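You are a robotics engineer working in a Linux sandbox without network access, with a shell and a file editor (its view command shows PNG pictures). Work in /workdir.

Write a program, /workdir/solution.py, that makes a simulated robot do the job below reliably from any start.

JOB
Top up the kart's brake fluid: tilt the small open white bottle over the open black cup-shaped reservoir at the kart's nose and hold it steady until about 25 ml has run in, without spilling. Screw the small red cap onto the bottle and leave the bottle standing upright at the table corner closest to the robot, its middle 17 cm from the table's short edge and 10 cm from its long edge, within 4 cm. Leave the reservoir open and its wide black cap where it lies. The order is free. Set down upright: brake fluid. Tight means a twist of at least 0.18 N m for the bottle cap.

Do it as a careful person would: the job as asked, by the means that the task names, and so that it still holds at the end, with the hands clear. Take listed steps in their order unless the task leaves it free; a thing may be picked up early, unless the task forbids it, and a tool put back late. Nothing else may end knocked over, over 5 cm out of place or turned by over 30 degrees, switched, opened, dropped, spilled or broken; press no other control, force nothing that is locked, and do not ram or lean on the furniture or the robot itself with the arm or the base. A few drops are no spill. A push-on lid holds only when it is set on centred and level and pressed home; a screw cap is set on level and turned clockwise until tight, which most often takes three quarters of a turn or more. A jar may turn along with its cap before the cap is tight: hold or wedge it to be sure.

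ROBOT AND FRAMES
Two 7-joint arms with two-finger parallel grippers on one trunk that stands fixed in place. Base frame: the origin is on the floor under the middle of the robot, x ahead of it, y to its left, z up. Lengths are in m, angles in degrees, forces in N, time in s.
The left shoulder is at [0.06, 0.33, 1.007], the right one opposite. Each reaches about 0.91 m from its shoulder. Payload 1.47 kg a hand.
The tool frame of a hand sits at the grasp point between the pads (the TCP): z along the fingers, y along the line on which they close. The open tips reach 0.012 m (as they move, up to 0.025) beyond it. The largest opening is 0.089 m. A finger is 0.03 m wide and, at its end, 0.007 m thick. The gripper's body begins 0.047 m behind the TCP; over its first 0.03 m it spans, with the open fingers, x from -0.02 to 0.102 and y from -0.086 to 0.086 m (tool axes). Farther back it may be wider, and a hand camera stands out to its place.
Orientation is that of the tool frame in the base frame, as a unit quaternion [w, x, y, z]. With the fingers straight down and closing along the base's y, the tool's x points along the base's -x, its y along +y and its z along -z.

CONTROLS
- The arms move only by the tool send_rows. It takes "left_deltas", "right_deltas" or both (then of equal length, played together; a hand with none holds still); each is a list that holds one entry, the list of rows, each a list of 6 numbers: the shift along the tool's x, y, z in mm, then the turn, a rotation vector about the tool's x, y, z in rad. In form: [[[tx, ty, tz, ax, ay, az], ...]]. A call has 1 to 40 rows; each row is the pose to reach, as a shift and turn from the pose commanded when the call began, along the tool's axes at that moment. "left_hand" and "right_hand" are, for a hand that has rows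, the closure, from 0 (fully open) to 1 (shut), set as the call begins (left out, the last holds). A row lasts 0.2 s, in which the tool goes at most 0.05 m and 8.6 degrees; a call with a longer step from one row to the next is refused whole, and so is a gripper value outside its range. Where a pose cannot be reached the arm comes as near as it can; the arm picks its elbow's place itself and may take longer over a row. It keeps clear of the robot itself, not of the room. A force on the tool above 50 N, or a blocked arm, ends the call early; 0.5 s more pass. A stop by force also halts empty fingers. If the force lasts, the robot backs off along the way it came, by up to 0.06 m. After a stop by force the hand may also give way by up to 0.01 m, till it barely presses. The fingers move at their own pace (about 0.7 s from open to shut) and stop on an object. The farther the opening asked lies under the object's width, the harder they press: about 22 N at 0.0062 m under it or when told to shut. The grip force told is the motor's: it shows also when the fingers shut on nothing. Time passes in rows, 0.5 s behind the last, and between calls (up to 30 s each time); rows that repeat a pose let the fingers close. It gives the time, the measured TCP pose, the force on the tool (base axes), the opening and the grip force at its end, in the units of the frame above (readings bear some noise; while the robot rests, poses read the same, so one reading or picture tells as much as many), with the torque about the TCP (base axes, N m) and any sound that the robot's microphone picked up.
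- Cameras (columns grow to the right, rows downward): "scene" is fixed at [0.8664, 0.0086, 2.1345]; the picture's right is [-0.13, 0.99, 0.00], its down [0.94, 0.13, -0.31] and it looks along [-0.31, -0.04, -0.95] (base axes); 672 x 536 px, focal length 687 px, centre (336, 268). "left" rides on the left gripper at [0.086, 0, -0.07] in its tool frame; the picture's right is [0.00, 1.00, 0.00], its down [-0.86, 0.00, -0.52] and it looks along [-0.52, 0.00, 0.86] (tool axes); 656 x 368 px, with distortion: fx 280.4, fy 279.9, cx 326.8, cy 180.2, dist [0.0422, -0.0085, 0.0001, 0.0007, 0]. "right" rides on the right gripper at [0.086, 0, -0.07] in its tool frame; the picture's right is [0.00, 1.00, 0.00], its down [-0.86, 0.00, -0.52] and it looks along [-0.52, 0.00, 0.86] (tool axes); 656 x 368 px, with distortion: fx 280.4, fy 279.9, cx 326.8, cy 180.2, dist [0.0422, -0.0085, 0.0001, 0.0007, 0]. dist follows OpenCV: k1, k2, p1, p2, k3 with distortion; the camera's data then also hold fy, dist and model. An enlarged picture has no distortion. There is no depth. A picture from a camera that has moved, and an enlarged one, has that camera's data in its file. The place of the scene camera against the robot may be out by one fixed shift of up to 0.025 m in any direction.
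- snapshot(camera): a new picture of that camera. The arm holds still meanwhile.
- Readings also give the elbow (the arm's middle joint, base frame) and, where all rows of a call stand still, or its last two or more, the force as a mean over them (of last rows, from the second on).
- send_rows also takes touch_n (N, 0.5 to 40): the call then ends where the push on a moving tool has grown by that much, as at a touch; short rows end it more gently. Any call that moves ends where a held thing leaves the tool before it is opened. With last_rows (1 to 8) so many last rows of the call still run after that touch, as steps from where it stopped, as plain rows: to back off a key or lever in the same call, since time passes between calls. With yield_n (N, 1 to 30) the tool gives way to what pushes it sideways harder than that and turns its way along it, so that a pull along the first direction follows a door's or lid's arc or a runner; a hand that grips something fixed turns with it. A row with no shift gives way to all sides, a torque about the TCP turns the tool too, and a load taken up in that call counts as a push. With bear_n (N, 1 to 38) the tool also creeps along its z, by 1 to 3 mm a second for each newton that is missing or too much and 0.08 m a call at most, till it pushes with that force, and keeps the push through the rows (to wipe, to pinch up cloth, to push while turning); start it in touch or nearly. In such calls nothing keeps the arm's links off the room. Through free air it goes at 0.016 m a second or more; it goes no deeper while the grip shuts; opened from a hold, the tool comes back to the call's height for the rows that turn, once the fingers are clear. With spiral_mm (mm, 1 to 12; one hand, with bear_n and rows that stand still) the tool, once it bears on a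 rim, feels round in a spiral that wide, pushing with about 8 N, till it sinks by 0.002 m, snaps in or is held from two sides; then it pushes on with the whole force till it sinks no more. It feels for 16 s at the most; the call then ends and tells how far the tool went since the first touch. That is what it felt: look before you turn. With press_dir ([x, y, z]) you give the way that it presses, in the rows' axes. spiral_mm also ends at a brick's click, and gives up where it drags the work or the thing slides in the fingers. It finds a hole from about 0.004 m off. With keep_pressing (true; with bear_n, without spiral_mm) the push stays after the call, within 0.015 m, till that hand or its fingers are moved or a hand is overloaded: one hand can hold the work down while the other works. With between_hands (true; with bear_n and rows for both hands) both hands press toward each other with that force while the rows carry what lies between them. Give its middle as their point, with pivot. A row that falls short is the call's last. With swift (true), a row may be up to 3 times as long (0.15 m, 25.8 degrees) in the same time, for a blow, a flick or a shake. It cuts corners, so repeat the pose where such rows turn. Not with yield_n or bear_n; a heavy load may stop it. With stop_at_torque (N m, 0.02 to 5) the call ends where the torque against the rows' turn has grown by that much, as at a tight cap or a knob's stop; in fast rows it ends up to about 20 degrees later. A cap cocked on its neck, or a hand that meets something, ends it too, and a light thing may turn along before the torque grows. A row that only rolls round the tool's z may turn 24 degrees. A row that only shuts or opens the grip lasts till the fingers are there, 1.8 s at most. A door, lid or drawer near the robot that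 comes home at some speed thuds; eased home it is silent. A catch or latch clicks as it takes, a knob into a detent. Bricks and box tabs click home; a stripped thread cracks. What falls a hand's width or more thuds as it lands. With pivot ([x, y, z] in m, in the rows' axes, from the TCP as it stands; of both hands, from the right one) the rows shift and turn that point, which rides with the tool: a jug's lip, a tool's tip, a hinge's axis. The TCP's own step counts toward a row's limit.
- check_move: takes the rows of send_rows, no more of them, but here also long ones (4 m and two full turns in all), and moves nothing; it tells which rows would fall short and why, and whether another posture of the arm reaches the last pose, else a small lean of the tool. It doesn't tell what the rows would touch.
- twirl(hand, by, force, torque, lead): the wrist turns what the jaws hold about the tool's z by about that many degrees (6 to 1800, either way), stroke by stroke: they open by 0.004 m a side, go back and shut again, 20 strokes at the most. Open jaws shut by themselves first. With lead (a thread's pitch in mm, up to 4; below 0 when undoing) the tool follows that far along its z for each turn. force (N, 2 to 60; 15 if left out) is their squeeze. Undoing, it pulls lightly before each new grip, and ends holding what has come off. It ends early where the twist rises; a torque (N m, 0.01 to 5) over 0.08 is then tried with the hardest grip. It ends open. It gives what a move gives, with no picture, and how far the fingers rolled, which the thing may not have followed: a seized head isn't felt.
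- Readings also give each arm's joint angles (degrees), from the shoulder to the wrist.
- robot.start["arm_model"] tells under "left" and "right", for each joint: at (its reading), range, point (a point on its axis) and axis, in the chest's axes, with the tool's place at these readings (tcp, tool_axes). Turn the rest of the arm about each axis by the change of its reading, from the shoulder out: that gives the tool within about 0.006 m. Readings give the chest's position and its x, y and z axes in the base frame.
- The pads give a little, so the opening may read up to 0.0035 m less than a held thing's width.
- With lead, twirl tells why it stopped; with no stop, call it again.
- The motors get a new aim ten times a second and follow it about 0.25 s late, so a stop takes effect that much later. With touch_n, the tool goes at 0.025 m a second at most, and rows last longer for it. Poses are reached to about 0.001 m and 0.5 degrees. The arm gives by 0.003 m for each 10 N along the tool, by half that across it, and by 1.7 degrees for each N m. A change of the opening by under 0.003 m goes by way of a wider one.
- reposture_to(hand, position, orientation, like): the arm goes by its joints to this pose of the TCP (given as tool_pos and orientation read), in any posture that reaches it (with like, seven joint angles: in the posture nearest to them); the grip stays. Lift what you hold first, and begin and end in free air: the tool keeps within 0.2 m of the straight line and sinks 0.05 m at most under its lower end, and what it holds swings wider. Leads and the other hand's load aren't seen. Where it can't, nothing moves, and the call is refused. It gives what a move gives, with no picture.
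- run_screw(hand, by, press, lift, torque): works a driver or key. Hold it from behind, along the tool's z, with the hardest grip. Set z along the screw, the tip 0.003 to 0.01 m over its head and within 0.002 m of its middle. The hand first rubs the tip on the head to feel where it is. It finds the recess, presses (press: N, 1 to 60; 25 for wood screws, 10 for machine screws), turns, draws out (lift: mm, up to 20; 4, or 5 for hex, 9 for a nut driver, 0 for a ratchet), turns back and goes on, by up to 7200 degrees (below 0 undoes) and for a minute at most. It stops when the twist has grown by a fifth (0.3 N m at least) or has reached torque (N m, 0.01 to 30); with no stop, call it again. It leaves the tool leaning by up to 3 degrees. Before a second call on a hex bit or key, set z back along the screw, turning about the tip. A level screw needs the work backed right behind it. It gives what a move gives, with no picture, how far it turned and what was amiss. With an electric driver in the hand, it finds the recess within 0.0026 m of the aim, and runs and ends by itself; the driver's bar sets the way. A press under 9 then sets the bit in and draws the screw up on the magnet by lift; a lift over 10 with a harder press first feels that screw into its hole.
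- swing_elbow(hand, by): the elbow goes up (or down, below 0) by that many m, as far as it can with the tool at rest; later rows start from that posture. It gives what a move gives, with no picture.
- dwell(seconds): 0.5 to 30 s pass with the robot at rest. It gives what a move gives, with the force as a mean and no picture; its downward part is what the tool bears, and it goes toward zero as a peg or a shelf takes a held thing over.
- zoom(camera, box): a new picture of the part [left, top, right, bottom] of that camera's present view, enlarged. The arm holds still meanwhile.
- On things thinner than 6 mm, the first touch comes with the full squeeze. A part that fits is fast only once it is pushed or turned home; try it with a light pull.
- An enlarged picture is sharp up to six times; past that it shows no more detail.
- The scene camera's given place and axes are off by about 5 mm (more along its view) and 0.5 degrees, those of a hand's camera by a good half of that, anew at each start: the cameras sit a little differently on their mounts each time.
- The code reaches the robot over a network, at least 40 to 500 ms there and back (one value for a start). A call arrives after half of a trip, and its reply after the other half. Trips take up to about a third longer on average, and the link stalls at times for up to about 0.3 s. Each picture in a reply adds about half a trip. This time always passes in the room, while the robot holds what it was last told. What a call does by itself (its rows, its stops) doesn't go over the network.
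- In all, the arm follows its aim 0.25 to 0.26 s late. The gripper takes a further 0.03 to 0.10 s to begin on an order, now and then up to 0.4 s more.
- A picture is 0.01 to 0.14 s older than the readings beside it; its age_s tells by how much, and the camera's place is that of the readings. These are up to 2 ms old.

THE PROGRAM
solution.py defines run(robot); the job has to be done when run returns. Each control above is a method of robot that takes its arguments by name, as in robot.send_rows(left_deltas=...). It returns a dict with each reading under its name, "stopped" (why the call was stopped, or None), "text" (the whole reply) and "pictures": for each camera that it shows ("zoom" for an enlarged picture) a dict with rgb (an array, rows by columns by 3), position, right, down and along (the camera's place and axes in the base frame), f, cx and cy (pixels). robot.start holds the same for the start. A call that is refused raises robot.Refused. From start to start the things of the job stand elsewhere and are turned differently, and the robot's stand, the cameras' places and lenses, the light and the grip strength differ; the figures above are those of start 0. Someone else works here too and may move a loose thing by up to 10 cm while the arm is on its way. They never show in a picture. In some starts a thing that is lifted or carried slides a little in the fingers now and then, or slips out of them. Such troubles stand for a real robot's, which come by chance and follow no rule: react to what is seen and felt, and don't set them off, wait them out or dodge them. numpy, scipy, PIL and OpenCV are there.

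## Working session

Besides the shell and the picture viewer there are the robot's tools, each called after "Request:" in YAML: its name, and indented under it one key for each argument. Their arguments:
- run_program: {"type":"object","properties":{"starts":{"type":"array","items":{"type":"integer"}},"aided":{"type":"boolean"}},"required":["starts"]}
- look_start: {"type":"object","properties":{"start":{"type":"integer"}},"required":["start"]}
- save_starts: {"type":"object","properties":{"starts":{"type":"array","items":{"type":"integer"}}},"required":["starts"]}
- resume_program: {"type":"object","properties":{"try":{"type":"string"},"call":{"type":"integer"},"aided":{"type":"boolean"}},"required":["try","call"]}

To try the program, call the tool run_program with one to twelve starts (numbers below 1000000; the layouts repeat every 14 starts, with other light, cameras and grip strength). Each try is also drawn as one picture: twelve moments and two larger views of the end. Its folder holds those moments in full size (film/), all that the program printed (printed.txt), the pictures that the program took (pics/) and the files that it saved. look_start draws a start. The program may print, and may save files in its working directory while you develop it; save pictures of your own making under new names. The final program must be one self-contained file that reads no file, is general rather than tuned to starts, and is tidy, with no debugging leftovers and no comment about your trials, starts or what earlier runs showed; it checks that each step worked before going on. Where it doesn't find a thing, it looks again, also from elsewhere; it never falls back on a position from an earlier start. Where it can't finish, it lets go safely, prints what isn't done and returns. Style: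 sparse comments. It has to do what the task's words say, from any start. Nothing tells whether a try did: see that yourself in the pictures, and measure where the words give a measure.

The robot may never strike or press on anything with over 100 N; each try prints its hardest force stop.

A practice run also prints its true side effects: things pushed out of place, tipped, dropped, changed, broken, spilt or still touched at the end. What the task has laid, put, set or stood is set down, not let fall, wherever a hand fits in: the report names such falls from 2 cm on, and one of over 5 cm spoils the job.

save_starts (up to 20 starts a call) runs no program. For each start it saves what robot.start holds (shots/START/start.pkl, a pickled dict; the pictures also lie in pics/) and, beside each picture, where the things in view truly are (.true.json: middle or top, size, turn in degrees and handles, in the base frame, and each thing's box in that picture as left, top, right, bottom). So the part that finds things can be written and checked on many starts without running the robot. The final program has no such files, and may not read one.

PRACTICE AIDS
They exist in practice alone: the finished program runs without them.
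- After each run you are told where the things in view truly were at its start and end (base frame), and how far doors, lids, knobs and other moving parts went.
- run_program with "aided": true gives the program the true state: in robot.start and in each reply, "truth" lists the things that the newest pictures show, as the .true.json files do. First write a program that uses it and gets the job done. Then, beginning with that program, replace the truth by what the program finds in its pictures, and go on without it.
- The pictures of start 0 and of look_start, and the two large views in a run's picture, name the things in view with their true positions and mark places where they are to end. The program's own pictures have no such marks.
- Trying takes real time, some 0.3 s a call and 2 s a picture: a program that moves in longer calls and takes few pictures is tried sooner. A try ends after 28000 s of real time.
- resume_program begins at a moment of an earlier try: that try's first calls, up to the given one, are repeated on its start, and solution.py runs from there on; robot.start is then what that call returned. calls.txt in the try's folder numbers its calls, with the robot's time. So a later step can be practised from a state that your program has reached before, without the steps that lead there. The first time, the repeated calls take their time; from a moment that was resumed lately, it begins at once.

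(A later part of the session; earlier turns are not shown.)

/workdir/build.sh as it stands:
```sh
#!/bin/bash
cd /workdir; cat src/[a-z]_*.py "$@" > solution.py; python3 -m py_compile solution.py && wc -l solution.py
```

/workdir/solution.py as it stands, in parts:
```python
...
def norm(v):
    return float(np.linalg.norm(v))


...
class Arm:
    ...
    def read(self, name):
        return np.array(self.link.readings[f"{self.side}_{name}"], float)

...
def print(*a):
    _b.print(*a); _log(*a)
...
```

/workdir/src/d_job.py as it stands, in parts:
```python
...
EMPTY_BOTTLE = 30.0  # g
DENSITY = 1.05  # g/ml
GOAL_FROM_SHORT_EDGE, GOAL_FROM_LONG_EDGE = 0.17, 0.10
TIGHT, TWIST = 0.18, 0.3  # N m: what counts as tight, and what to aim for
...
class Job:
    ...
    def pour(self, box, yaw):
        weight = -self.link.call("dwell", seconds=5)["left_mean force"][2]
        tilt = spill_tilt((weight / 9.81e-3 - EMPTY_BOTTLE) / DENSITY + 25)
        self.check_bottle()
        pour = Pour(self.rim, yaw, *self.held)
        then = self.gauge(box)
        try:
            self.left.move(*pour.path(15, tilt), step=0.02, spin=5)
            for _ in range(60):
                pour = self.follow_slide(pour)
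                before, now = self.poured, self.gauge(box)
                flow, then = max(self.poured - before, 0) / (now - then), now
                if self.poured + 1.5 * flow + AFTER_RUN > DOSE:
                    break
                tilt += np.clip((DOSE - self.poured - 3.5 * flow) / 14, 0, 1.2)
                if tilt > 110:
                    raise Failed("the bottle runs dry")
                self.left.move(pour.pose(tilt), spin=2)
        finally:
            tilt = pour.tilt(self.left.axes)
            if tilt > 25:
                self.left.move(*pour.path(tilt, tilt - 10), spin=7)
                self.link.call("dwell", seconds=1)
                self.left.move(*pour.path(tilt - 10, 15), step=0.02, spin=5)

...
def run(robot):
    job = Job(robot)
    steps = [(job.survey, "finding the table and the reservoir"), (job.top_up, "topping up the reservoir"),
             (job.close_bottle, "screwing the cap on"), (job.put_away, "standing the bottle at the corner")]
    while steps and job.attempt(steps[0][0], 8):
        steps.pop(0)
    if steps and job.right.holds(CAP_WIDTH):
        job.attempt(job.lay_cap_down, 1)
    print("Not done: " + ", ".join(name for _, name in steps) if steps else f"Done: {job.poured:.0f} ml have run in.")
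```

Request:
run_program:
  starts: [0,1,6,9,10]

```text
start 0: the program ran to its end; ended at 177 s after 111 calls; force stops 0; side effects: none; picture: runs/030_start0/film.png
truly, at the start (base frame, m): brake fluid bottle middle [0.556, -0.091, 0.98], turned 40.0 degrees; brake fluid reservoir middle [0.63, 0.226, 1.152], turned -45.0 degrees; build table front strip top [0.651, -0.297, 0.92], turned -45.0 degrees; bottle cap middle [0.53, 0.092, 0.929], turned -45.0 degrees; near tie rod middle [0.701, 0.021, 1.074], turned to -0.0 degrees (shut -20.0, open 20.0); near front hub middle [0.708, -0.152, 1.09], turned to -0.0 degrees (shut 0.0, open 360.0)
truly, at the end (base frame, m): brake fluid bottle middle [0.466, -0.125, 0.98], turned 27.0 degrees; brake fluid reservoir middle [0.63, 0.226, 1.152], turned -45.0 degrees; build table front strip top [0.651, -0.297, 0.92], turned -45.0 degrees; near front hub middle [0.708, -0.152, 1.09], turned to -0.0 degrees (shut 0.0, open 360.0); near front spindle middle [0.726, -0.086, 1.076], turned to -0.0 degrees (shut -27.0, open 27.0); bottle cap middle [0.53, 0.092, 0.929], turned -45.0 degrees; near tie rod middle [0.701, 0.021, 1.074], turned to -0.0 degrees (shut -20.0, open 20.0); brake pedal middle [0.787, 0.069, 1.12], turned to -0.0 degrees (shut 0.0, open 14.0)
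truly, parts that move: near tie rod turns from -20 (shut) to 20 (open) degrees: -0 at the start, -0 to -0 on the way, -0 at the end; near front hub turns from 0 (shut) to 360 (open) degrees: -0 at the start, -0 to -0 on the way, -0 at the end; brake pedal turns from 0 (shut) to 14 (open) degrees: -0 at the start, -0 to -0 on the way, -0 at the end; near front spindle turns from -27 (shut) to 27 (open) degrees: -0 at the start, -0 to -0 on the way, -0 at the end; throttle pedal turns from 0 (shut) to 14 (open) degrees: -0 at the start, -0 to -0 on the way, -0 at the end; far tie rod turns from -20 (shut) to 20 (open) degrees: -0 at the start, -0 to -0 on the way, -0 at the end
fault: cap
close_bottle: the cap is not in view
close_bottle: the cap is not in view
close_bottle: the cap is not in view
Not done: screwing the cap on, standing the bottle at the corner

start 1: the program ran to its end; ended at 325 s after 202 calls; force stops 0; side effects: none; picture: runs/030_start1/film.png
truly, at the start (base frame, m): brake fluid bottle middle [0.601, -0.116, 0.98], turned 147.0 degrees; brake fluid reservoir middle [0.63, 0.155, 1.152], turned -45.0 degrees; build table front strip top [0.651, -0.368, 0.92], turned -45.0 degrees; near front hub middle [0.708, -0.222, 1.09], turned to -0.0 degrees (shut 0.0, open 360.0)
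truly, at the end (base frame, m): brake fluid bottle middle [0.475, -0.18, 0.98], turned 126.0 degrees; brake fluid reservoir middle [0.63, 0.155, 1.152], turned -45.0 degrees; build table front strip top [0.651, -0.368, 0.92], turned -45.0 degrees; bottle cap middle [0.475, -0.18, 1.034], turned 178.0 degrees; near front hub middle [0.708, -0.222, 1.09], turned to -0.0 degrees (shut 0.0, open 360.0); near front spindle middle [0.726, -0.157, 1.076], turned to -0.0 degrees (shut -27.0, open 27.0); near tie rod middle [0.701, -0.05, 1.074], turned to -0.0 degrees (shut -20.0, open 20.0)
truly, parts that move: near front hub turns from 0 (shut) to 360 (open) degrees: -0 at the start, -0 to -0 on the way, -0 at the end; near front spindle turns from -27 (shut) to 27 (open) degrees: -0 at the start, -0 to -0 on the way, -0 at the end; near tie rod turns from -20 (shut) to 20 (open) degrees: -0 at the start, -0 to -0 on the way, -0 at the end; brake pedal turns from 0 (shut) to 14 (open) degrees: -0 at the start, -0 to -0 on the way, -0 at the end; throttle pedal turns from 0 (shut) to 14 (open) degrees: -0 at the start, -0 to -0 on the way, -0 at the end; far tie rod turns from -20 (shut) to 20 (open) degrees: -0 at the start, -0 to -0 on the way, -0 at the end
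fault: tight
close_bottle: the cap is not home on the neck
close_bottle: the cap is not home on the neck
close_bottle: the cap is not home on the neck
Not done: screwing the cap on, standing the bottle at the corner

start 6: the program ran to its end; ended at 218 s after 140 calls; force stops 0; side effects: none; picture: runs/030_start6/film.png
truly, at the start (base frame, m): brake fluid bottle middle [0.545, -0.117, 0.98], turned 78.0 degrees; brake fluid reservoir middle [0.665, 0.12, 1.152], turned -45.0 degrees; build table front strip top [0.686, -0.403, 0.92], turned -45.0 degrees; near front hub middle [0.744, -0.258, 1.09], turned to -0.0 degrees (shut 0.0, open 360.0)
truly, at the end (base frame, m): brake fluid bottle middle [0.502, -0.216, 0.98], turned 69.0 degrees; brake fluid reservoir middle [0.665, 0.12, 1.152], turned -45.0 degrees; build table front strip top [0.686, -0.403, 0.92], turned -45.0 degrees; near front hub middle [0.744, -0.258, 1.09], turned to -0.0 degrees (shut 0.0, open 360.0)
truly, parts that move: near front hub turns from 0 (shut) to 360 (open) degrees: -0 at the start, -0 to -0 on the way, -0 at the end; near front spindle turns from -27 (shut) to 27 (open) degrees: -0 at the start, -0 to -0 on the way, -0 at the end; near tie rod turns from -20 (shut) to 20 (open) degrees: -0 at the start, -0 to -0 on the way, -0 at the end; brake pedal turns from 0 (shut) to 14 (open) degrees: -0 at the start, -0 to -0 on the way, -0 at the end; throttle pedal turns from 0 (shut) to 14 (open) degrees: -0 at the start, -0 to -0 on the way, -0 at the end; far tie rod turns from -20 (shut) to 20 (open) degrees: -0 at the start, -0 to -0 on the way, -0 at the end
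fault: liquid
top_up: the fluid in the reservoir cannot be made out
top_up: the fluid in the reservoir cannot be made out
top_up: the fluid in the reservoir cannot be made out
Not done: topping up the reservoir, screwing the cap on, standing the bottle at the corner

start 9: the program ran to its end; ended at 318 s after 215 calls; force stops 0; side effects: none; picture: runs/030_start9/film.png
truly, at the start (base frame, m): brake fluid bottle middle [0.716, -0.116, 0.98], turned -168.0 degrees; brake fluid reservoir middle [0.701, 0.155, 1.152], turned -45.0 degrees; build table front strip top [0.721, -0.368, 0.92], turned -45.0 degrees
truly, at the end (base frame, m): brake fluid bottle middle [0.548, -0.188, 0.98], turned -177.0 degrees; brake fluid reservoir middle [0.701, 0.155, 1.152], turned -45.0 degrees; build table front strip top [0.721, -0.368, 0.92], turned -45.0 degrees; bottle cap middle [0.557, -0.018, 0.929], turned -46.0 degrees; near tie rod middle [0.771, -0.05, 1.074], turned to -0.0 degrees (shut -20.0, open 20.0); near front spindle middle [0.797, -0.157, 1.076], turned to -0.0 degrees (shut -27.0, open 27.0); near front hub middle [0.779, -0.222, 1.09], turned to -0.0 degrees (shut 0.0, open 360.0); brake pedal middle [0.857, -0.002, 1.12], turned to -0.0 degrees (shut 0.0, open 14.0)
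truly, parts that move: near front hub turns from 0 (shut) to 360 (open) degrees: -0 at the start, -0 to -0 on the way, -0 at the end; near tie rod turns from -20 (shut) to 20 (open) degrees: -0 at the start, -0 to -0 on the way, -0 at the end; near front spindle turns from -27 (shut) to 27 (open) degrees: -0 at the start, -0 to -0 on the way, -0 at the end; brake pedal turns from 0 (shut) to 14 (open) degrees: -0 at the start, -0 to -0 on the way, -0 at the end; throttle pedal turns from 0 (shut) to 14 (open) degrees: -0 at the start, -0 to -0 on the way, -0 at the end; far tie rod turns from -20 (shut) to 20 (open) degrees: -0 at the start, -0 to -0 on the way, -0 at the end
fault: seat
close_bottle: the cap does not come into view over the bottle
close_bottle: the cap does not come into view over the bottle
close_bottle: the cap does not come into view over the bottle
Not done: screwing the cap on, standing the bottle at the corner

start 10: the program ran to its end; ended at 56 s after 36 calls; force stops 0; side effects: none; picture: runs/030_start10/film.png
truly, at the start (base frame, m): brake fluid bottle middle [0.45, -0.154, 0.98], turned 29.0 degrees; brake fluid reservoir middle [0.63, 0.084, 1.152], turned -45.0 degrees; build table front strip top [0.651, -0.438, 0.92], turned -45.0 degrees; near front hub middle [0.708, -0.293, 1.09], turned to -0.0 degrees (shut 0.0, open 360.0); near front spindle middle [0.726, -0.228, 1.076], turned to -0.0 degrees (shut -27.0, open 27.0)
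truly, at the end (base frame, m): brake fluid bottle middle [0.45, -0.154, 0.98], turned 29.0 degrees; brake fluid reservoir middle [0.63, 0.084, 1.152], turned -45.0 degrees; build table front strip top [0.651, -0.438, 0.92], turned -45.0 degrees; near front hub middle [0.708, -0.293, 1.09], turned to -0.0 degrees (shut 0.0, open 360.0); near front spindle middle [0.726, -0.228, 1.076], turned to -0.0 degrees (shut -27.0, open 27.0); near tie rod middle [0.701, -0.121, 1.074], turned to -0.0 degrees (shut -20.0, open 20.0)
truly, parts that move: near front hub turns from 0 (shut) to 360 (open) degrees: -0 at the start, -0 to -0 on the way, -0 at the end; near front spindle turns from -27 (shut) to 27 (open) degrees: -0 at the start, -0 to -0 on the way, -0 at the end; near tie rod turns from -20 (shut) to 20 (open) degrees: -0 at the start, -0 to -0 on the way, -0 at the end; brake pedal turns from 0 (shut) to 14 (open) degrees: -0 at the start, -0 to -0 on the way, -0 at the end
fault: bottle
top_up: the bottle is not in view
top_up: the bottle is not in view
top_up: the bottle is not in view
Not done: topping up the reservoir, screwing the cap on, standing the bottle at the corner
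```

```bash
cd /workdir && python3 - <<'EOF'
def sub(f, a, b):
    s=open(f).read(); assert s.count(a)==1,(f,a); open(f,'w').write(s.replace(a,b))
f='src/d_job.py'
sub(f,'''DENSITY = 1.05  # g/ml
''','''DENSITY = 1.05  # g/ml, nominal
FILL_MARGIN = 25.0  # ml added to the weighed fill, so that the first tilt stays short of running
''')
sub(f,'/ DENSITY + 25)','/ DENSITY + FILL_MARGIN)')
sub(f,'''    steps = [(job.survey, "finding the table and the reservoir"), (job.top_up, "topping up the reservoir"),
             (job.close_bottle, "screwing the cap on"), (job.put_away, "standing the bottle at the corner")]
''','''    steps = [(job.survey, "finding the table and the reservoir"),
             (job.top_up, "topping up the reservoir"),
             (job.close_bottle, "screwing the cap on"),
             (job.put_away, "leaving the closed bottle at the corner")]
''')
sub(f,'''    print("Not done: " + ", ".join(name for _, name in steps) if steps else f"Done: {job.poured:.0f} ml have run in.")
''','''    if steps:
        print("Not done: " + ", ".join(name for _, name in steps))
    else:
        print(f"Done: {job.poured:.0f} ml have run in.")
''')
EOF
./build.sh; awk 'length>120{print FILENAME":"FNR": "length}' solution.py; grep -nE "open\(|truth|trace|pickle|import |print\(|development|trial" solution.py; sha256sum solution.py; tail -20 solution.py
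```

```text
1091 solution.py
6:from collections import namedtuple
7:from contextlib import suppress
9:import cv2
10:import numpy as np
11:from scipy.ndimage import gaussian_filter1d, map_coordinates
12:from scipy.spatial.transform import Rotation, Slerp
1069:                print(f"{step.__name__}: {why}")
1074:                    print(f"{clear.__name__}: {why}")
1089:        print("Not done: " + ", ".join(name for _, name in steps))
1091:        print(f"Done: {job.poured:.0f} ml have run in.")
a25f1fdb89dc8edcfa2d03bbdf6a3f2b6a0834eaf6cc18600450ad9c15299d24  solution.py
                    clear()
                except (Failed, ValueError) as why:
                    print(f"{clear.__name__}: {why}")
        return False


def run(robot):
    job = Job(robot)
    steps = [(job.survey, "finding the table and the reservoir"),
             (job.top_up, "topping up the reservoir"),
             (job.close_bottle, "screwing the cap on"),
             (job.put_away, "leaving the closed bottle at the corner")]
    while steps and job.attempt(steps[0][0], 8):
        steps.pop(0)
    if steps and job.right.holds(CAP_WIDTH):
        job.attempt(job.lay_cap_down, 1)
    if steps:
        print("Not done: " + ", ".join(name for _, name in steps))
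    else:
        print(f"Done: {job.poured:.0f} ml have run in.")
```

Request:
run_program:
  starts: [4000,4001,4002,4003,4004,4005,4006,4007,4008,4009,4010,4011]

```text
start 4000: the program ran to its end; ended at 198 s after 142 calls; force stops 0; side effects: none; picture: runs/031_start4000/film.png
truly, at the start (base frame, m): brake fluid bottle middle [0.45, -0.154, 0.98], turned 29.0 degrees; brake fluid reservoir middle [0.63, 0.084, 1.152], turned -45.0 degrees; build table front strip top [0.651, -0.438, 0.92], turned -45.0 degrees
truly, at the end (base frame, m): brake fluid bottle middle [0.476, -0.262, 0.98], turned 27.0 degrees; brake fluid reservoir middle [0.63, 0.084, 1.152], turned -45.0 degrees; build table front strip top [0.651, -0.438, 0.92], turned -45.0 degrees; bottle cap middle [0.476, -0.262, 1.034], turned -173.0 degrees; near front hub middle [0.708, -0.293, 1.09], turned to -0.0 degrees (shut 0.0, open 360.0); near front spindle middle [0.726, -0.227, 1.076], turned to -0.0 degrees (shut -27.0, open 27.0); near tie rod middle [0.701, -0.121, 1.074], turned to -0.0 degrees (shut -20.0, open 20.0); brake pedal middle [0.787, -0.072, 1.12], turned to -0.0 degrees (shut 0.0, open 14.0)
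truly, parts that move: near front hub turns from 0 (shut) to 360 (open) degrees: -0 at the start, -0 to -0 on the way, -0 at the end; near front spindle turns from -27 (shut) to 27 (open) degrees: -0 at the start, -0 to -0 on the way, -0 at the end; near tie rod turns from -20 (shut) to 20 (open) degrees: -0 at the start, -0 to -0 on the way, -0 at the end; brake pedal turns from 0 (shut) to 14 (open) degrees: -0 at the start, -0 to -0 on the way, -0 at the end; throttle pedal turns from 0 (shut) to 14 (open) degrees: -0 at the start, -0 to -0 on the way, -0 at the end; far tie rod turns from -20 (shut) to 20 (open) degrees: -0 at the start, -0 to -0 on the way, -0 at the end
Done: 25 ml have run in.

start 4001: the program ran to its end; ended at 185 s after 142 calls; force stops 0; side effects: none; picture: runs/031_start4001/film.png
truly, at the start (base frame, m): brake fluid bottle middle [0.451, -0.01, 0.98], turned -144.0 degrees; brake fluid reservoir middle [0.63, 0.155, 1.152], turned -45.0 degrees; build table front strip top [0.651, -0.368, 0.92], turned -45.0 degrees; near front hub middle [0.708, -0.222, 1.09], turned to -0.0 degrees (shut 0.0, open 360.0)
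truly, at the end (base frame, m): brake fluid bottle middle [0.467, -0.195, 0.98], turned -157.0 degrees; brake fluid reservoir middle [0.63, 0.155, 1.152], turned -45.0 degrees; build table front strip top [0.651, -0.368, 0.92], turned -45.0 degrees; bottle cap middle [0.467, -0.195, 1.034], turned -170.0 degrees; near front hub middle [0.708, -0.222, 1.09], turned to -0.0 degrees (shut 0.0, open 360.0); near tie rod middle [0.701, -0.05, 1.074], turned to -0.0 degrees (shut -20.0, open 20.0); near front spindle middle [0.726, -0.157, 1.076], turned to -0.0 degrees (shut -27.0, open 27.0); brake pedal middle [0.787, -0.002, 1.12], turned to -0.0 degrees (shut 0.0, open 14.0)
truly, parts that move: near front hub turns from 0 (shut) to 360 (open) degrees: -0 at the start, -0 to -0 on the way, -0 at the end; near front spindle turns from -27 (shut) to 27 (open) degrees: -0 at the start, -0 to -0 on the way, -0 at the end; near tie rod turns from -20 (shut) to 20 (open) degrees: -0 at the start, -0 to -0 on the way, -0 at the end; brake pedal turns from 0 (shut) to 14 (open) degrees: -0 at the start, -0 to -0 on the way, -0 at the end; throttle pedal turns from 0 (shut) to 14 (open) degrees: -0 at the start, -0 to -0 on the way, -0 at the end; far tie rod turns from -20 (shut) to 20 (open) degrees: -0 at the start, -0 to -0 on the way, -0 at the end
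Done: 26 ml have run in.

start 4002: the program ran to its end; ended at 208 s after 138 calls; force stops 0; side effects: none; picture: runs/031_start4002/film.png
truly, at the start (base frame, m): brake fluid bottle middle [0.479, -0.035, 0.98], turned -24.0 degrees; brake fluid reservoir middle [0.63, 0.155, 1.152], turned -45.0 degrees; build table front strip top [0.651, -0.368, 0.92], turned -45.0 degrees; near front hub middle [0.708, -0.222, 1.09], turned to -0.0 degrees (shut 0.0, open 360.0); bottle cap middle [0.53, 0.021, 0.929], turned -45.0 degrees
truly, at the end (base frame, m): brake fluid bottle middle [0.469, -0.193, 0.98], turned -28.0 degrees; brake fluid reservoir middle [0.63, 0.155, 1.152], turned -45.0 degrees; build table front strip top [0.651, -0.368, 0.92], turned -45.0 degrees; bottle cap middle [0.469, -0.193, 1.034], turned -168.0 degrees; near front hub middle [0.708, -0.222, 1.09], turned to -0.0 degrees (shut 0.0, open 360.0); near tie rod middle [0.701, -0.05, 1.074], turned to -0.0 degrees (shut -20.0, open 20.0); near front spindle middle [0.726, -0.157, 1.076], turned to -0.0 degrees (shut -27.0, open 27.0); brake pedal middle [0.787, -0.002, 1.12], turned to -0.0 degrees (shut 0.0, open 14.0)
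truly, parts that move: near front hub turns from 0 (shut) to 360 (open) degrees: -0 at the start, -0 to -0 on the way, -0 at the end; near front spindle turns from -27 (shut) to 27 (open) degrees: -0 at the start, -0 to -0 on the way, -0 at the end; near tie rod turns from -20 (shut) to 20 (open) degrees: -0 at the start, -0 to -0 on the way, -0 at the end; brake pedal turns from 0 (shut) to 14 (open) degrees: -0 at the start, -0 to -0 on the way, -0 at the end; throttle pedal turns from 0 (shut) to 14 (open) degrees: -0 at the start, -0 to -0 on the way, -0 at the end; far tie rod turns from -20 (shut) to 20 (open) degrees: -0 at the start, -0 to -0 on the way, -0 at the end
Done: 23 ml have run in.

start 4003: the program ran to its end; ended at 217 s after 133 calls; force stops 0; side effects: none; picture: runs/031_start4003/film.png
truly, at the start (base frame, m): brake fluid bottle middle [0.588, -0.126, 0.98], turned -14.0 degrees; brake fluid reservoir middle [0.63, 0.155, 1.152], turned -45.0 degrees; build table front strip top [0.651, -0.368, 0.92], turned -45.0 degrees; near front hub middle [0.708, -0.222, 1.09], turned to -0.0 degrees (shut 0.0, open 360.0)
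truly, at the end (base frame, m): brake fluid bottle middle [0.473, -0.191, 0.98], turned -27.0 degrees; brake fluid reservoir middle [0.63, 0.155, 1.152], turned -45.0 degrees; build table front strip top [0.651, -0.368, 0.92], turned -45.0 degrees; bottle cap middle [0.473, -0.191, 1.034], turned -167.0 degrees; near front hub middle [0.708, -0.222, 1.09], turned to -0.0 degrees (shut 0.0, open 360.0); near tie rod middle [0.701, -0.05, 1.074], turned to -0.0 degrees (shut -20.0, open 20.0); near front spindle middle [0.726, -0.157, 1.076], turned to -0.0 degrees (shut -27.0, open 27.0); brake pedal middle [0.787, -0.002, 1.12], turned to -0.0 degrees (shut 0.0, open 14.0)
truly, parts that move: near front hub turns from 0 (shut) to 360 (open) degrees: -0 at the start, -0 to -0 on the way, -0 at the end; near front spindle turns from -27 (shut) to 27 (open) degrees: -0 at the start, -0 to -0 on the way, -0 at the end; near tie rod turns from -20 (shut) to 20 (open) degrees: -0 at the start, -0 to -0 on the way, -0 at the end; brake pedal turns from 0 (shut) to 14 (open) degrees: -0 at the start, -0 to -0 on the way, -0 at the end; throttle pedal turns from 0 (shut) to 14 (open) degrees: -0 at the start, -0 to -0 on the way, -0 at the end; far tie rod turns from -20 (shut) to 20 (open) degrees: -0 at the start, -0 to -0 on the way, -0 at the end
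Done: 25 ml have run in.

start 4004: the program ran to its end; ended at 247 s after 136 calls; force stops 0; side effects: none; picture: runs/031_start4004/film.png
truly, at the start (base frame, m): brake fluid bottle middle [0.556, -0.091, 0.98], turned 40.0 degrees; brake fluid reservoir middle [0.63, 0.226, 1.152], turned -45.0 degrees; build table front strip top [0.651, -0.297, 0.92], turned -45.0 degrees; bottle cap middle [0.53, 0.092, 0.929], turned -45.0 degrees; near front hub middle [0.708, -0.152, 1.09], turned to -0.0 degrees (shut 0.0, open 360.0)
truly, at the end (base frame, m): brake fluid bottle middle [0.474, -0.126, 0.98], turned 27.0 degrees; brake fluid reservoir middle [0.63, 0.226, 1.152], turned -45.0 degrees; build table front strip top [0.651, -0.297, 0.92], turned -45.0 degrees; bottle cap middle [0.474, -0.126, 1.034], turned -172.0 degrees; near front hub middle [0.708, -0.152, 1.09], turned to -0.0 degrees (shut 0.0, open 360.0); near tie rod middle [0.701, 0.021, 1.074], turned to -0.0 degrees (shut -20.0, open 20.0); near front spindle middle [0.726, -0.086, 1.076], turned to -0.0 degrees (shut -27.0, open 27.0); brake pedal middle [0.787, 0.069, 1.12], turned to -0.0 degrees (shut 0.0, open 14.0)
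truly, parts that move: near front hub turns from 0 (shut) to 360 (open) degrees: -0 at the start, -0 to -0 on the way, -0 at the end; near tie rod turns from -20 (shut) to 20 (open) degrees: -0 at the start, -0 to -0 on the way, -0 at the end; near front spindle turns from -27 (shut) to 27 (open) degrees: -0 at the start, -0 to -0 on the way, -0 at the end; brake pedal turns from 0 (shut) to 14 (open) degrees: -0 at the start, -0 to -0 on the way, -0 at the end; throttle pedal turns from 0 (shut) to 14 (open) degrees: -0 at the start, -0 to -0 on the way, -0 at the end; far tie rod turns from -20 (shut) to 20 (open) degrees: -0 at the start, -0 to -0 on the way, -0 at the end
Done: 25 ml have run in.

start 4005: the program ran to its end; ended at 193 s after 137 calls; force stops 0; side effects: none; picture: runs/031_start4005/film.png
truly, at the start (base frame, m): brake fluid bottle middle [0.601, -0.116, 0.98], turned 147.0 degrees; brake fluid reservoir middle [0.63, 0.155, 1.152], turned -45.0 degrees; build table front strip top [0.651, -0.368, 0.92], turned -45.0 degrees; near front hub middle [0.708, -0.222, 1.09], turned to -0.0 degrees (shut 0.0, open 360.0)
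truly, at the end (base frame, m): brake fluid bottle middle [0.478, -0.192, 0.98], turned 125.0 degrees; brake fluid reservoir middle [0.63, 0.155, 1.152], turned -45.0 degrees; build table front strip top [0.651, -0.368, 0.92], turned -45.0 degrees; bottle cap middle [0.478, -0.192, 1.034], turned -175.0 degrees; near front hub middle [0.708, -0.222, 1.09], turned to -0.0 degrees (shut 0.0, open 360.0); near tie rod middle [0.701, -0.05, 1.074], turned to -0.0 degrees (shut -20.0, open 20.0); near front spindle middle [0.726, -0.157, 1.076], turned to -0.0 degrees (shut -27.0, open 27.0); brake pedal middle [0.787, -0.002, 1.12], turned to -0.0 degrees (shut 0.0, open 14.0)
truly, parts that move: near front hub turns from 0 (shut) to 360 (open) degrees: -0 at the start, -0 to -0 on the way, -0 at the end; near front spindle turns from -27 (shut) to 27 (open) degrees: -0 at the start, -0 to -0 on the way, -0 at the end; near tie rod turns from -20 (shut) to 20 (open) degrees: -0 at the start, -0 to -0 on the way, -0 at the end; brake pedal turns from 0 (shut) to 14 (open) degrees: -0 at the start, -0 to -0 on the way, -0 at the end; throttle pedal turns from 0 (shut) to 14 (open) degrees: -0 at the start, -0 to -0 on the way, -0 at the end; far tie rod turns from -20 (shut) to 20 (open) degrees: -0 at the start, -0 to -0 on the way, -0 at the end
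Done: 26 ml have run in.

start 4006: the program ran to its end; ended at 195 s after 141 calls; force stops 0; side effects: none; picture: runs/031_start4006/film.png
truly, at the start (base frame, m): brake fluid bottle middle [0.543, -0.141, 0.98], turned -16.0 degrees; brake fluid reservoir middle [0.595, 0.12, 1.152], turned -45.0 degrees; build table front strip top [0.615, -0.403, 0.92], turned -45.0 degrees; near front hub middle [0.673, -0.258, 1.09], turned to -0.0 degrees (shut 0.0, open 360.0); near front spindle middle [0.691, -0.192, 1.076], turned to -0.0 degrees (shut -27.0, open 27.0); near tie rod middle [0.665, -0.086, 1.074], turned to -0.0 degrees (shut -20.0, open 20.0)
truly, at the end (base frame, m): brake fluid bottle middle [0.44, -0.227, 0.98], turned -33.0 degrees; brake fluid reservoir middle [0.595, 0.12, 1.152], turned -45.0 degrees; build table front strip top [0.615, -0.403, 0.92], turned -45.0 degrees; bottle cap middle [0.44, -0.227, 1.034], turned -169.0 degrees; near front hub middle [0.673, -0.258, 1.09], turned to -0.0 degrees (shut 0.0, open 360.0); near front spindle middle [0.691, -0.192, 1.076], turned to -0.0 degrees (shut -27.0, open 27.0); near tie rod middle [0.665, -0.086, 1.074], turned to -0.0 degrees (shut -20.0, open 20.0); brake pedal middle [0.751, -0.037, 1.12], turned to -0.0 degrees (shut 0.0, open 14.0)
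truly, parts that move: near front hub turns from 0 (shut) to 360 (open) degrees: -0 at the start, -0 to -0 on the way, -0 at the end; near front spindle turns from -27 (shut) to 27 (open) degrees: -0 at the start, -0 to -0 on the way, -0 at the end; near tie rod turns from -20 (shut) to 20 (open) degrees: -0 at the start, -0 to -0 on the way, -0 at the end; brake pedal turns from 0 (shut) to 14 (open) degrees: -0 at the start, -0 to -0 on the way, -0 at the end; throttle pedal turns from 0 (shut) to 14 (open) degrees: -0 at the start, -0 to -0 on the way, -0 at the end; far tie rod turns from -20 (shut) to 20 (open) degrees: -0 at the start, -0 to -0 on the way, -0 at the end
Done: 24 ml have run in.

start 4007: the program ran to its end; ended at 235 s after 128 calls; force stops 0; side effects: none; picture: runs/031_start4007/film.png
truly, at the start (base frame, m): brake fluid bottle middle [0.56, -0.12, 0.98], turned -113.0 degrees; brake fluid reservoir middle [0.595, 0.12, 1.152], turned -45.0 degrees; build table front strip top [0.615, -0.403, 0.92], turned -45.0 degrees; near front hub middle [0.673, -0.258, 1.09], turned to -0.0 degrees (shut 0.0, open 360.0); near front spindle middle [0.691, -0.192, 1.076], turned to -0.0 degrees (shut -27.0, open 27.0); near tie rod middle [0.665, -0.086, 1.074], turned to -0.0 degrees (shut -20.0, open 20.0)
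truly, at the end (base frame, m): brake fluid bottle middle [0.437, -0.231, 0.98], turned -126.0 degrees; brake fluid reservoir middle [0.595, 0.12, 1.152], turned -45.0 degrees; build table front strip top [0.615, -0.403, 0.92], turned -45.0 degrees; bottle cap middle [0.437, -0.231, 1.034], turned -172.0 degrees; near front hub middle [0.673, -0.258, 1.09], turned to -0.0 degrees (shut 0.0, open 360.0); near front spindle middle [0.691, -0.192, 1.076], turned to -0.0 degrees (shut -27.0, open 27.0); near tie rod middle [0.665, -0.086, 1.074], turned to -0.0 degrees (shut -20.0, open 20.0); brake pedal middle [0.751, -0.037, 1.12], turned to -0.0 degrees (shut 0.0, open 14.0)
truly, parts that move: near front hub turns from 0 (shut) to 360 (open) degrees: -0 at the start, -0 to -0 on the way, -0 at the end; near front spindle turns from -27 (shut) to 27 (open) degrees: -0 at the start, -0 to -0 on the way, -0 at the end; near tie rod turns from -20 (shut) to 20 (open) degrees: -0 at the start, -0 to -0 on the way, -0 at the end; brake pedal turns from 0 (shut) to 14 (open) degrees: -0 at the start, -0 to -0 on the way, -0 at the end; throttle pedal turns from 0 (shut) to 14 (open) degrees: -0 at the start, -0 to -0 on the way, -0 at the end; far tie rod turns from -20 (shut) to 20 (open) degrees: -0 at the start, -0 to -0 on the way, -0 at the end
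Done: 25 ml have run in.

start 4008: the program ran to its end; ended at 184 s after 136 calls; force stops 0; side effects: none; picture: runs/031_start4008/film.png
truly, at the start (base frame, m): brake fluid bottle middle [0.571, -0.197, 0.98], turned -75.0 degrees; brake fluid reservoir middle [0.595, 0.12, 1.152], turned -45.0 degrees; build table front strip top [0.615, -0.403, 0.92], turned -45.0 degrees; near front hub middle [0.673, -0.258, 1.09], turned to -0.0 degrees (shut 0.0, open 360.0); near front spindle middle [0.691, -0.192, 1.076], turned to -0.0 degrees (shut -27.0, open 27.0); near tie rod middle [0.665, -0.086, 1.074], turned to -0.0 degrees (shut -20.0, open 20.0)
truly, at the end (base frame, m): brake fluid bottle middle [0.428, -0.231, 0.98], turned -85.0 degrees; brake fluid reservoir middle [0.595, 0.12, 1.152], turned -45.0 degrees; build table front strip top [0.615, -0.403, 0.92], turned -45.0 degrees; bottle cap middle [0.428, -0.231, 1.034], turned 179.0 degrees; near front hub middle [0.673, -0.258, 1.09], turned to -0.0 degrees (shut 0.0, open 360.0); near front spindle middle [0.691, -0.192, 1.076], turned to -0.0 degrees (shut -27.0, open 27.0); near tie rod middle [0.665, -0.086, 1.074], turned to -0.0 degrees (shut -20.0, open 20.0); brake pedal middle [0.751, -0.037, 1.12], turned to -0.0 degrees (shut 0.0, open 14.0)
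truly, parts that move: near front hub turns from 0 (shut) to 360 (open) degrees: -0 at the start, -0 to -0 on the way, -0 at the end; near front spindle turns from -27 (shut) to 27 (open) degrees: -0 at the start, -0 to -0 on the way, -0 at the end; near tie rod turns from -20 (shut) to 20 (open) degrees: -0 at the start, -0 to -0 on the way, -0 at the end; brake pedal turns from 0 (shut) to 14 (open) degrees: -0 at the start, -0 to -0 on the way, -0 at the end; throttle pedal turns from 0 (shut) to 14 (open) degrees: -0 at the start, -0 to -0 on the way, -0 at the end; far tie rod turns from -20 (shut) to 20 (open) degrees: -0 at the start, -0 to -0 on the way, -0 at the end
Done: 25 ml have run in.

start 4009: the program ran to its end; ended at 204 s after 138 calls; force stops 0; side effects: none; picture: runs/031_start4009/film.png
truly, at the start (base frame, m): brake fluid bottle middle [0.429, -0.1, 0.98], turned -26.0 degrees; brake fluid reservoir middle [0.63, 0.155, 1.152], turned -45.0 degrees; build table front strip top [0.651, -0.368, 0.92], turned -45.0 degrees; near front hub middle [0.708, -0.222, 1.09], turned to -0.0 degrees (shut 0.0, open 360.0); bottle cap middle [0.53, 0.021, 0.929], turned -45.0 degrees
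truly, at the end (base frame, m): brake fluid bottle middle [0.479, -0.192, 0.98], turned -30.0 degrees; brake fluid reservoir middle [0.63, 0.155, 1.152], turned -45.0 degrees; build table front strip top [0.651, -0.368, 0.92], turned -45.0 degrees; bottle cap middle [0.479, -0.192, 1.034], turned -172.0 degrees; near front hub middle [0.708, -0.222, 1.09], turned to -0.0 degrees (shut 0.0, open 360.0); near tie rod middle [0.701, -0.05, 1.074], turned to -0.0 degrees (shut -20.0, open 20.0); near front spindle middle [0.726, -0.157, 1.076], turned to -0.0 degrees (shut -27.0, open 27.0); brake pedal middle [0.787, -0.002, 1.12], turned to -0.0 degrees (shut 0.0, open 14.0)
truly, parts that move: near front hub turns from 0 (shut) to 360 (open) degrees: -0 at the start, -0 to -0 on the way, -0 at the end; near front spindle turns from -27 (shut) to 27 (open) degrees: -0 at the start, -0 to -0 on the way, -0 at the end; brake pedal turns from 0 (shut) to 14 (open) degrees: -0 at the start, -0 to -0 on the way, -0 at the end; near tie rod turns from -20 (shut) to 20 (open) degrees: -0 at the start, -0 to -0 on the way, -0 at the end; throttle pedal turns from 0 (shut) to 14 (open) degrees: -0 at the start, -0 to -0 on the way, -0 at the end; far tie rod turns from -20 (shut) to 20 (open) degrees: -0 at the start, -0 to -0 on the way, -0 at the end
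Done: 25 ml have run in.

start 4010: the program ran to its end; ended at 192 s after 139 calls; force stops 0; side effects: none; picture: runs/031_start4010/film.png
truly, at the start (base frame, m): brake fluid bottle middle [0.545, -0.117, 0.98], turned 78.0 degrees; brake fluid reservoir middle [0.665, 0.12, 1.152], turned -45.0 degrees; build table front strip top [0.686, -0.403, 0.92], turned -45.0 degrees; near front hub middle [0.744, -0.258, 1.09], turned to -0.0 degrees (shut 0.0, open 360.0)
truly, at the end (base frame, m): brake fluid bottle middle [0.501, -0.229, 0.98], turned 69.0 degrees; brake fluid reservoir middle [0.665, 0.12, 1.152], turned -45.0 degrees; build table front strip top [0.686, -0.403, 0.92], turned -45.0 degrees; bottle cap middle [0.501, -0.229, 1.034], turned -167.0 degrees; near front hub middle [0.744, -0.258, 1.09], turned to -0.0 degrees (shut 0.0, open 360.0); near tie rod middle [0.736, -0.086, 1.074], turned to -0.0 degrees (shut -20.0, open 20.0); near front spindle middle [0.761, -0.192, 1.076], turned to -0.0 degrees (shut -27.0, open 27.0); brake pedal middle [0.822, -0.037, 1.12], turned to -0.0 degrees (shut 0.0, open 14.0)
truly, parts that move: near front hub turns from 0 (shut) to 360 (open) degrees: -0 at the start, -0 to -0 on the way, -0 at the end; near front spindle turns from -27 (shut) to 27 (open) degrees: -0 at the start, -0 to -0 on the way, -0 at the end; near tie rod turns from -20 (shut) to 20 (open) degrees: -0 at the start, -0 to -0 on the way, -0 at the end; brake pedal turns from 0 (shut) to 14 (open) degrees: -0 at the start, -0 to -0 on the way, -0 at the end; throttle pedal turns from 0 (shut) to 14 (open) degrees: -0 at the start, -0 to -0 on the way, -0 at the end; far tie rod turns from -20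 (shut) to 20 (open) degrees: -0 at the start, -0 to -0 on the way, -0 at the end
Done: 24 ml have run in.

start 4011: the program ran to its end; ended at 204 s after 140 calls; force stops 0; side effects: none; picture: runs/031_start4011/film.png
truly, at the start (base frame, m): brake fluid bottle middle [0.614, -0.112, 0.98], turned 114.0 degrees; brake fluid reservoir middle [0.665, 0.12, 1.152], turned -45.0 degrees; build table front strip top [0.686, -0.403, 0.92], turned -45.0 degrees; near front hub middle [0.744, -0.258, 1.09], turned to -0.0 degrees (shut 0.0, open 360.0)
truly, at the end (base frame, m): brake fluid bottle middle [0.511, -0.226, 0.98], turned 100.0 degrees; brake fluid reservoir middle [0.665, 0.12, 1.152], turned -45.0 degrees; build table front strip top [0.686, -0.403, 0.92], turned -45.0 degrees; bottle cap middle [0.511, -0.226, 1.034], turned -168.0 degrees; near front hub middle [0.744, -0.258, 1.09], turned to -0.0 degrees (shut 0.0, open 360.0); near tie rod middle [0.736, -0.086, 1.074], turned to -0.0 degrees (shut -20.0, open 20.0); near front spindle middle [0.761, -0.192, 1.076], turned to -0.0 degrees (shut -27.0, open 27.0); brake pedal middle [0.822, -0.037, 1.12], turned to -0.0 degrees (shut 0.0, open 14.0)
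truly, parts that move: near front hub turns from 0 (shut) to 360 (open) degrees: -0 at the start, -0 to -0 on the way, -0 at the end; near front spindle turns from -27 (shut) to 27 (open) degrees: -0 at the start, -0 to -0 on the way, -0 at the end; near tie rod turns from -20 (shut) to 20 (open) degrees: -0 at the start, -0 to -0 on the way, -0 at the end; brake pedal turns from 0 (shut) to 14 (open) degrees: -0 at the start, -0 to -0 on the way, -0 at the end; throttle pedal turns from 0 (shut) to 14 (open) degrees: -0 at the start, -0 to -0 on the way, -0 at the end; far tie rod turns from -20 (shut) to 20 (open) degrees: -0 at the start, -0 to -0 on the way, -0 at the end
Done: 27 ml have run in.
```

View /workdir/runs/031_start4004/film.png

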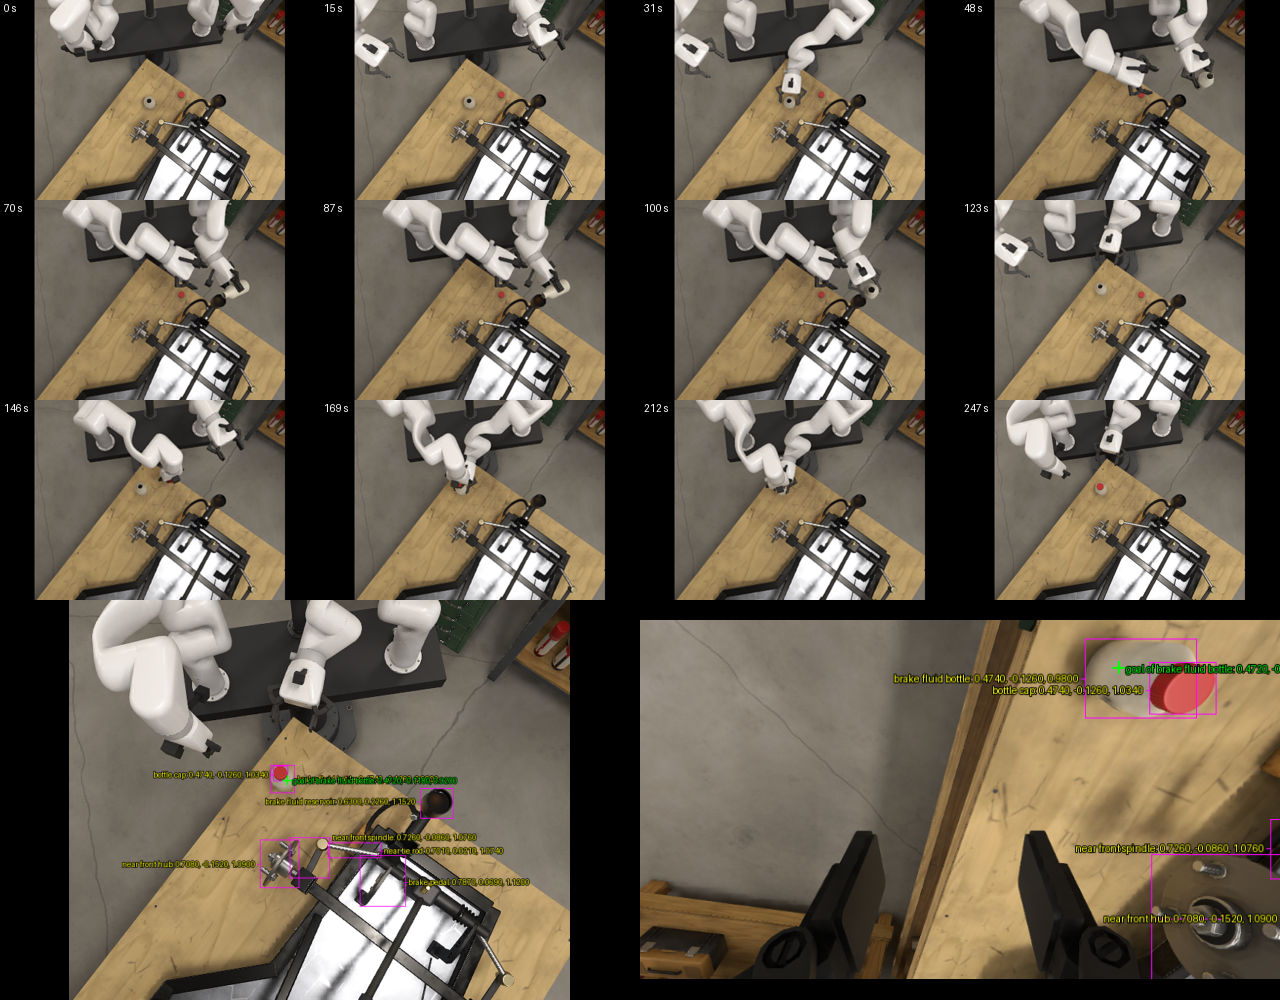

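```bash
cd /workdir && ls runs/031_start4004/film && python3 - <<'EOF'
import numpy as np, glob
from PIL import Image
ends={4000:((.476,-.262),(.63,.084)),4001:((.467,-.195),(.63,.155)),4002:((.469,-.193),(.63,.155)),4003:((.473,-.191),(.63,.155)),4004:((.474,-.126),(.63,.226)),4005:((.478,-.192),(.63,.155)),4006:((.44,-.227),(.595,.12)),4007:((.437,-.231),(.595,.12)),4008:((.428,-.231),(.595,.12)),4009:((.479,-.192),(.63,.155)),4010:((.501,-.229),(.665,.12)),4011:((.511,-.226),(.665,.12))}
print({s:round(1000*float(np.linalg.norm(np.array(b)-np.array(r)-[-.158,-.344]))) for s,(b,r) in ends.items()})
W,H=492,276
sheet=Image.new('RGB',(W*3,H*4))
for i,s in enumerate(ends):
    f=sorted(glob.glob(f'runs/031_start{s}/pics/*_left.png'))[-1]
    sheet.paste(Image.open(f).convert('RGB').resize((W,H)),(W*(i%3),H*(i//3)))
sheet.save('view/final_ends.png')
EOF
sha256sum solution.py; cmp solution.py runs/031_start4011/solution.py && echo same
```

```text
00_0s.png
01_15s.png
02_31s.png
03_48s.png
04_70s.png
05_87s.png
06_100s.png
07_123s.png
08_146s.png
09_169s.png
10_212s.png
11_247s.png
{4000: 4, 4001: 8, 4002: 5, 4003: 2, 4004: 8, 4005: 7, 4006: 4, 4007: 7, 4008: 11, 4009: 8, 4010: 8, 4011: 4}
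a25f1fdb89dc8edcfa2d03bbdf6a3f2b6a0834eaf6cc18600450ad9c15299d24  solution.py
same
```

View /workdir/view/final_ends.png

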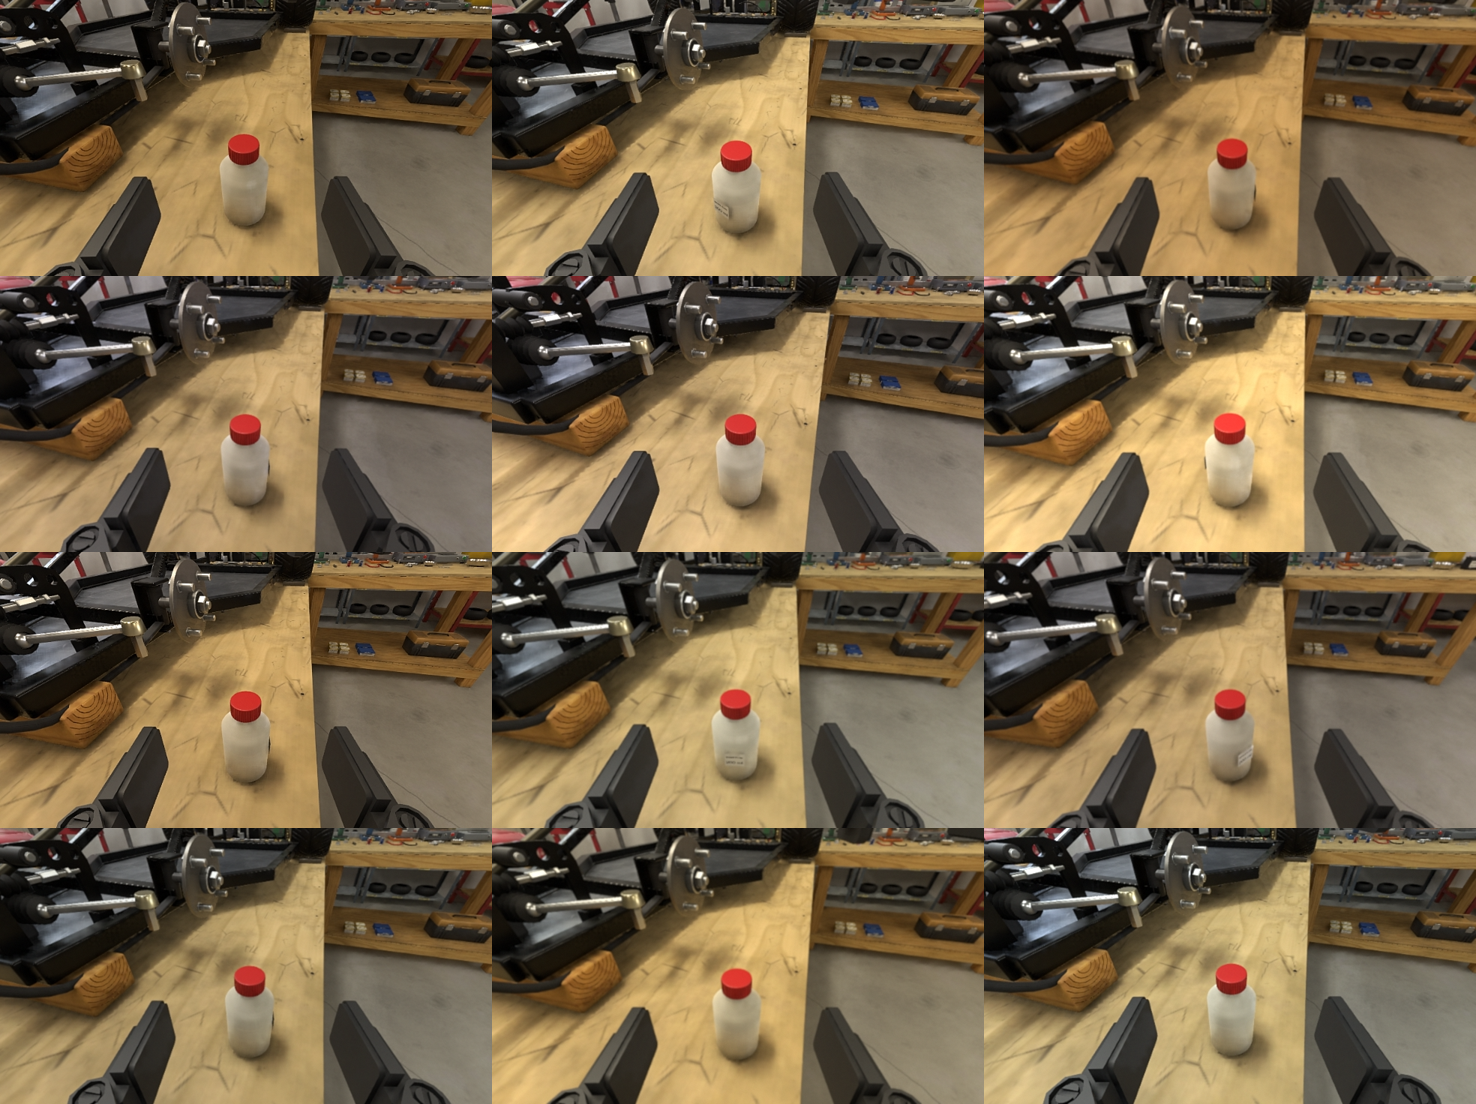

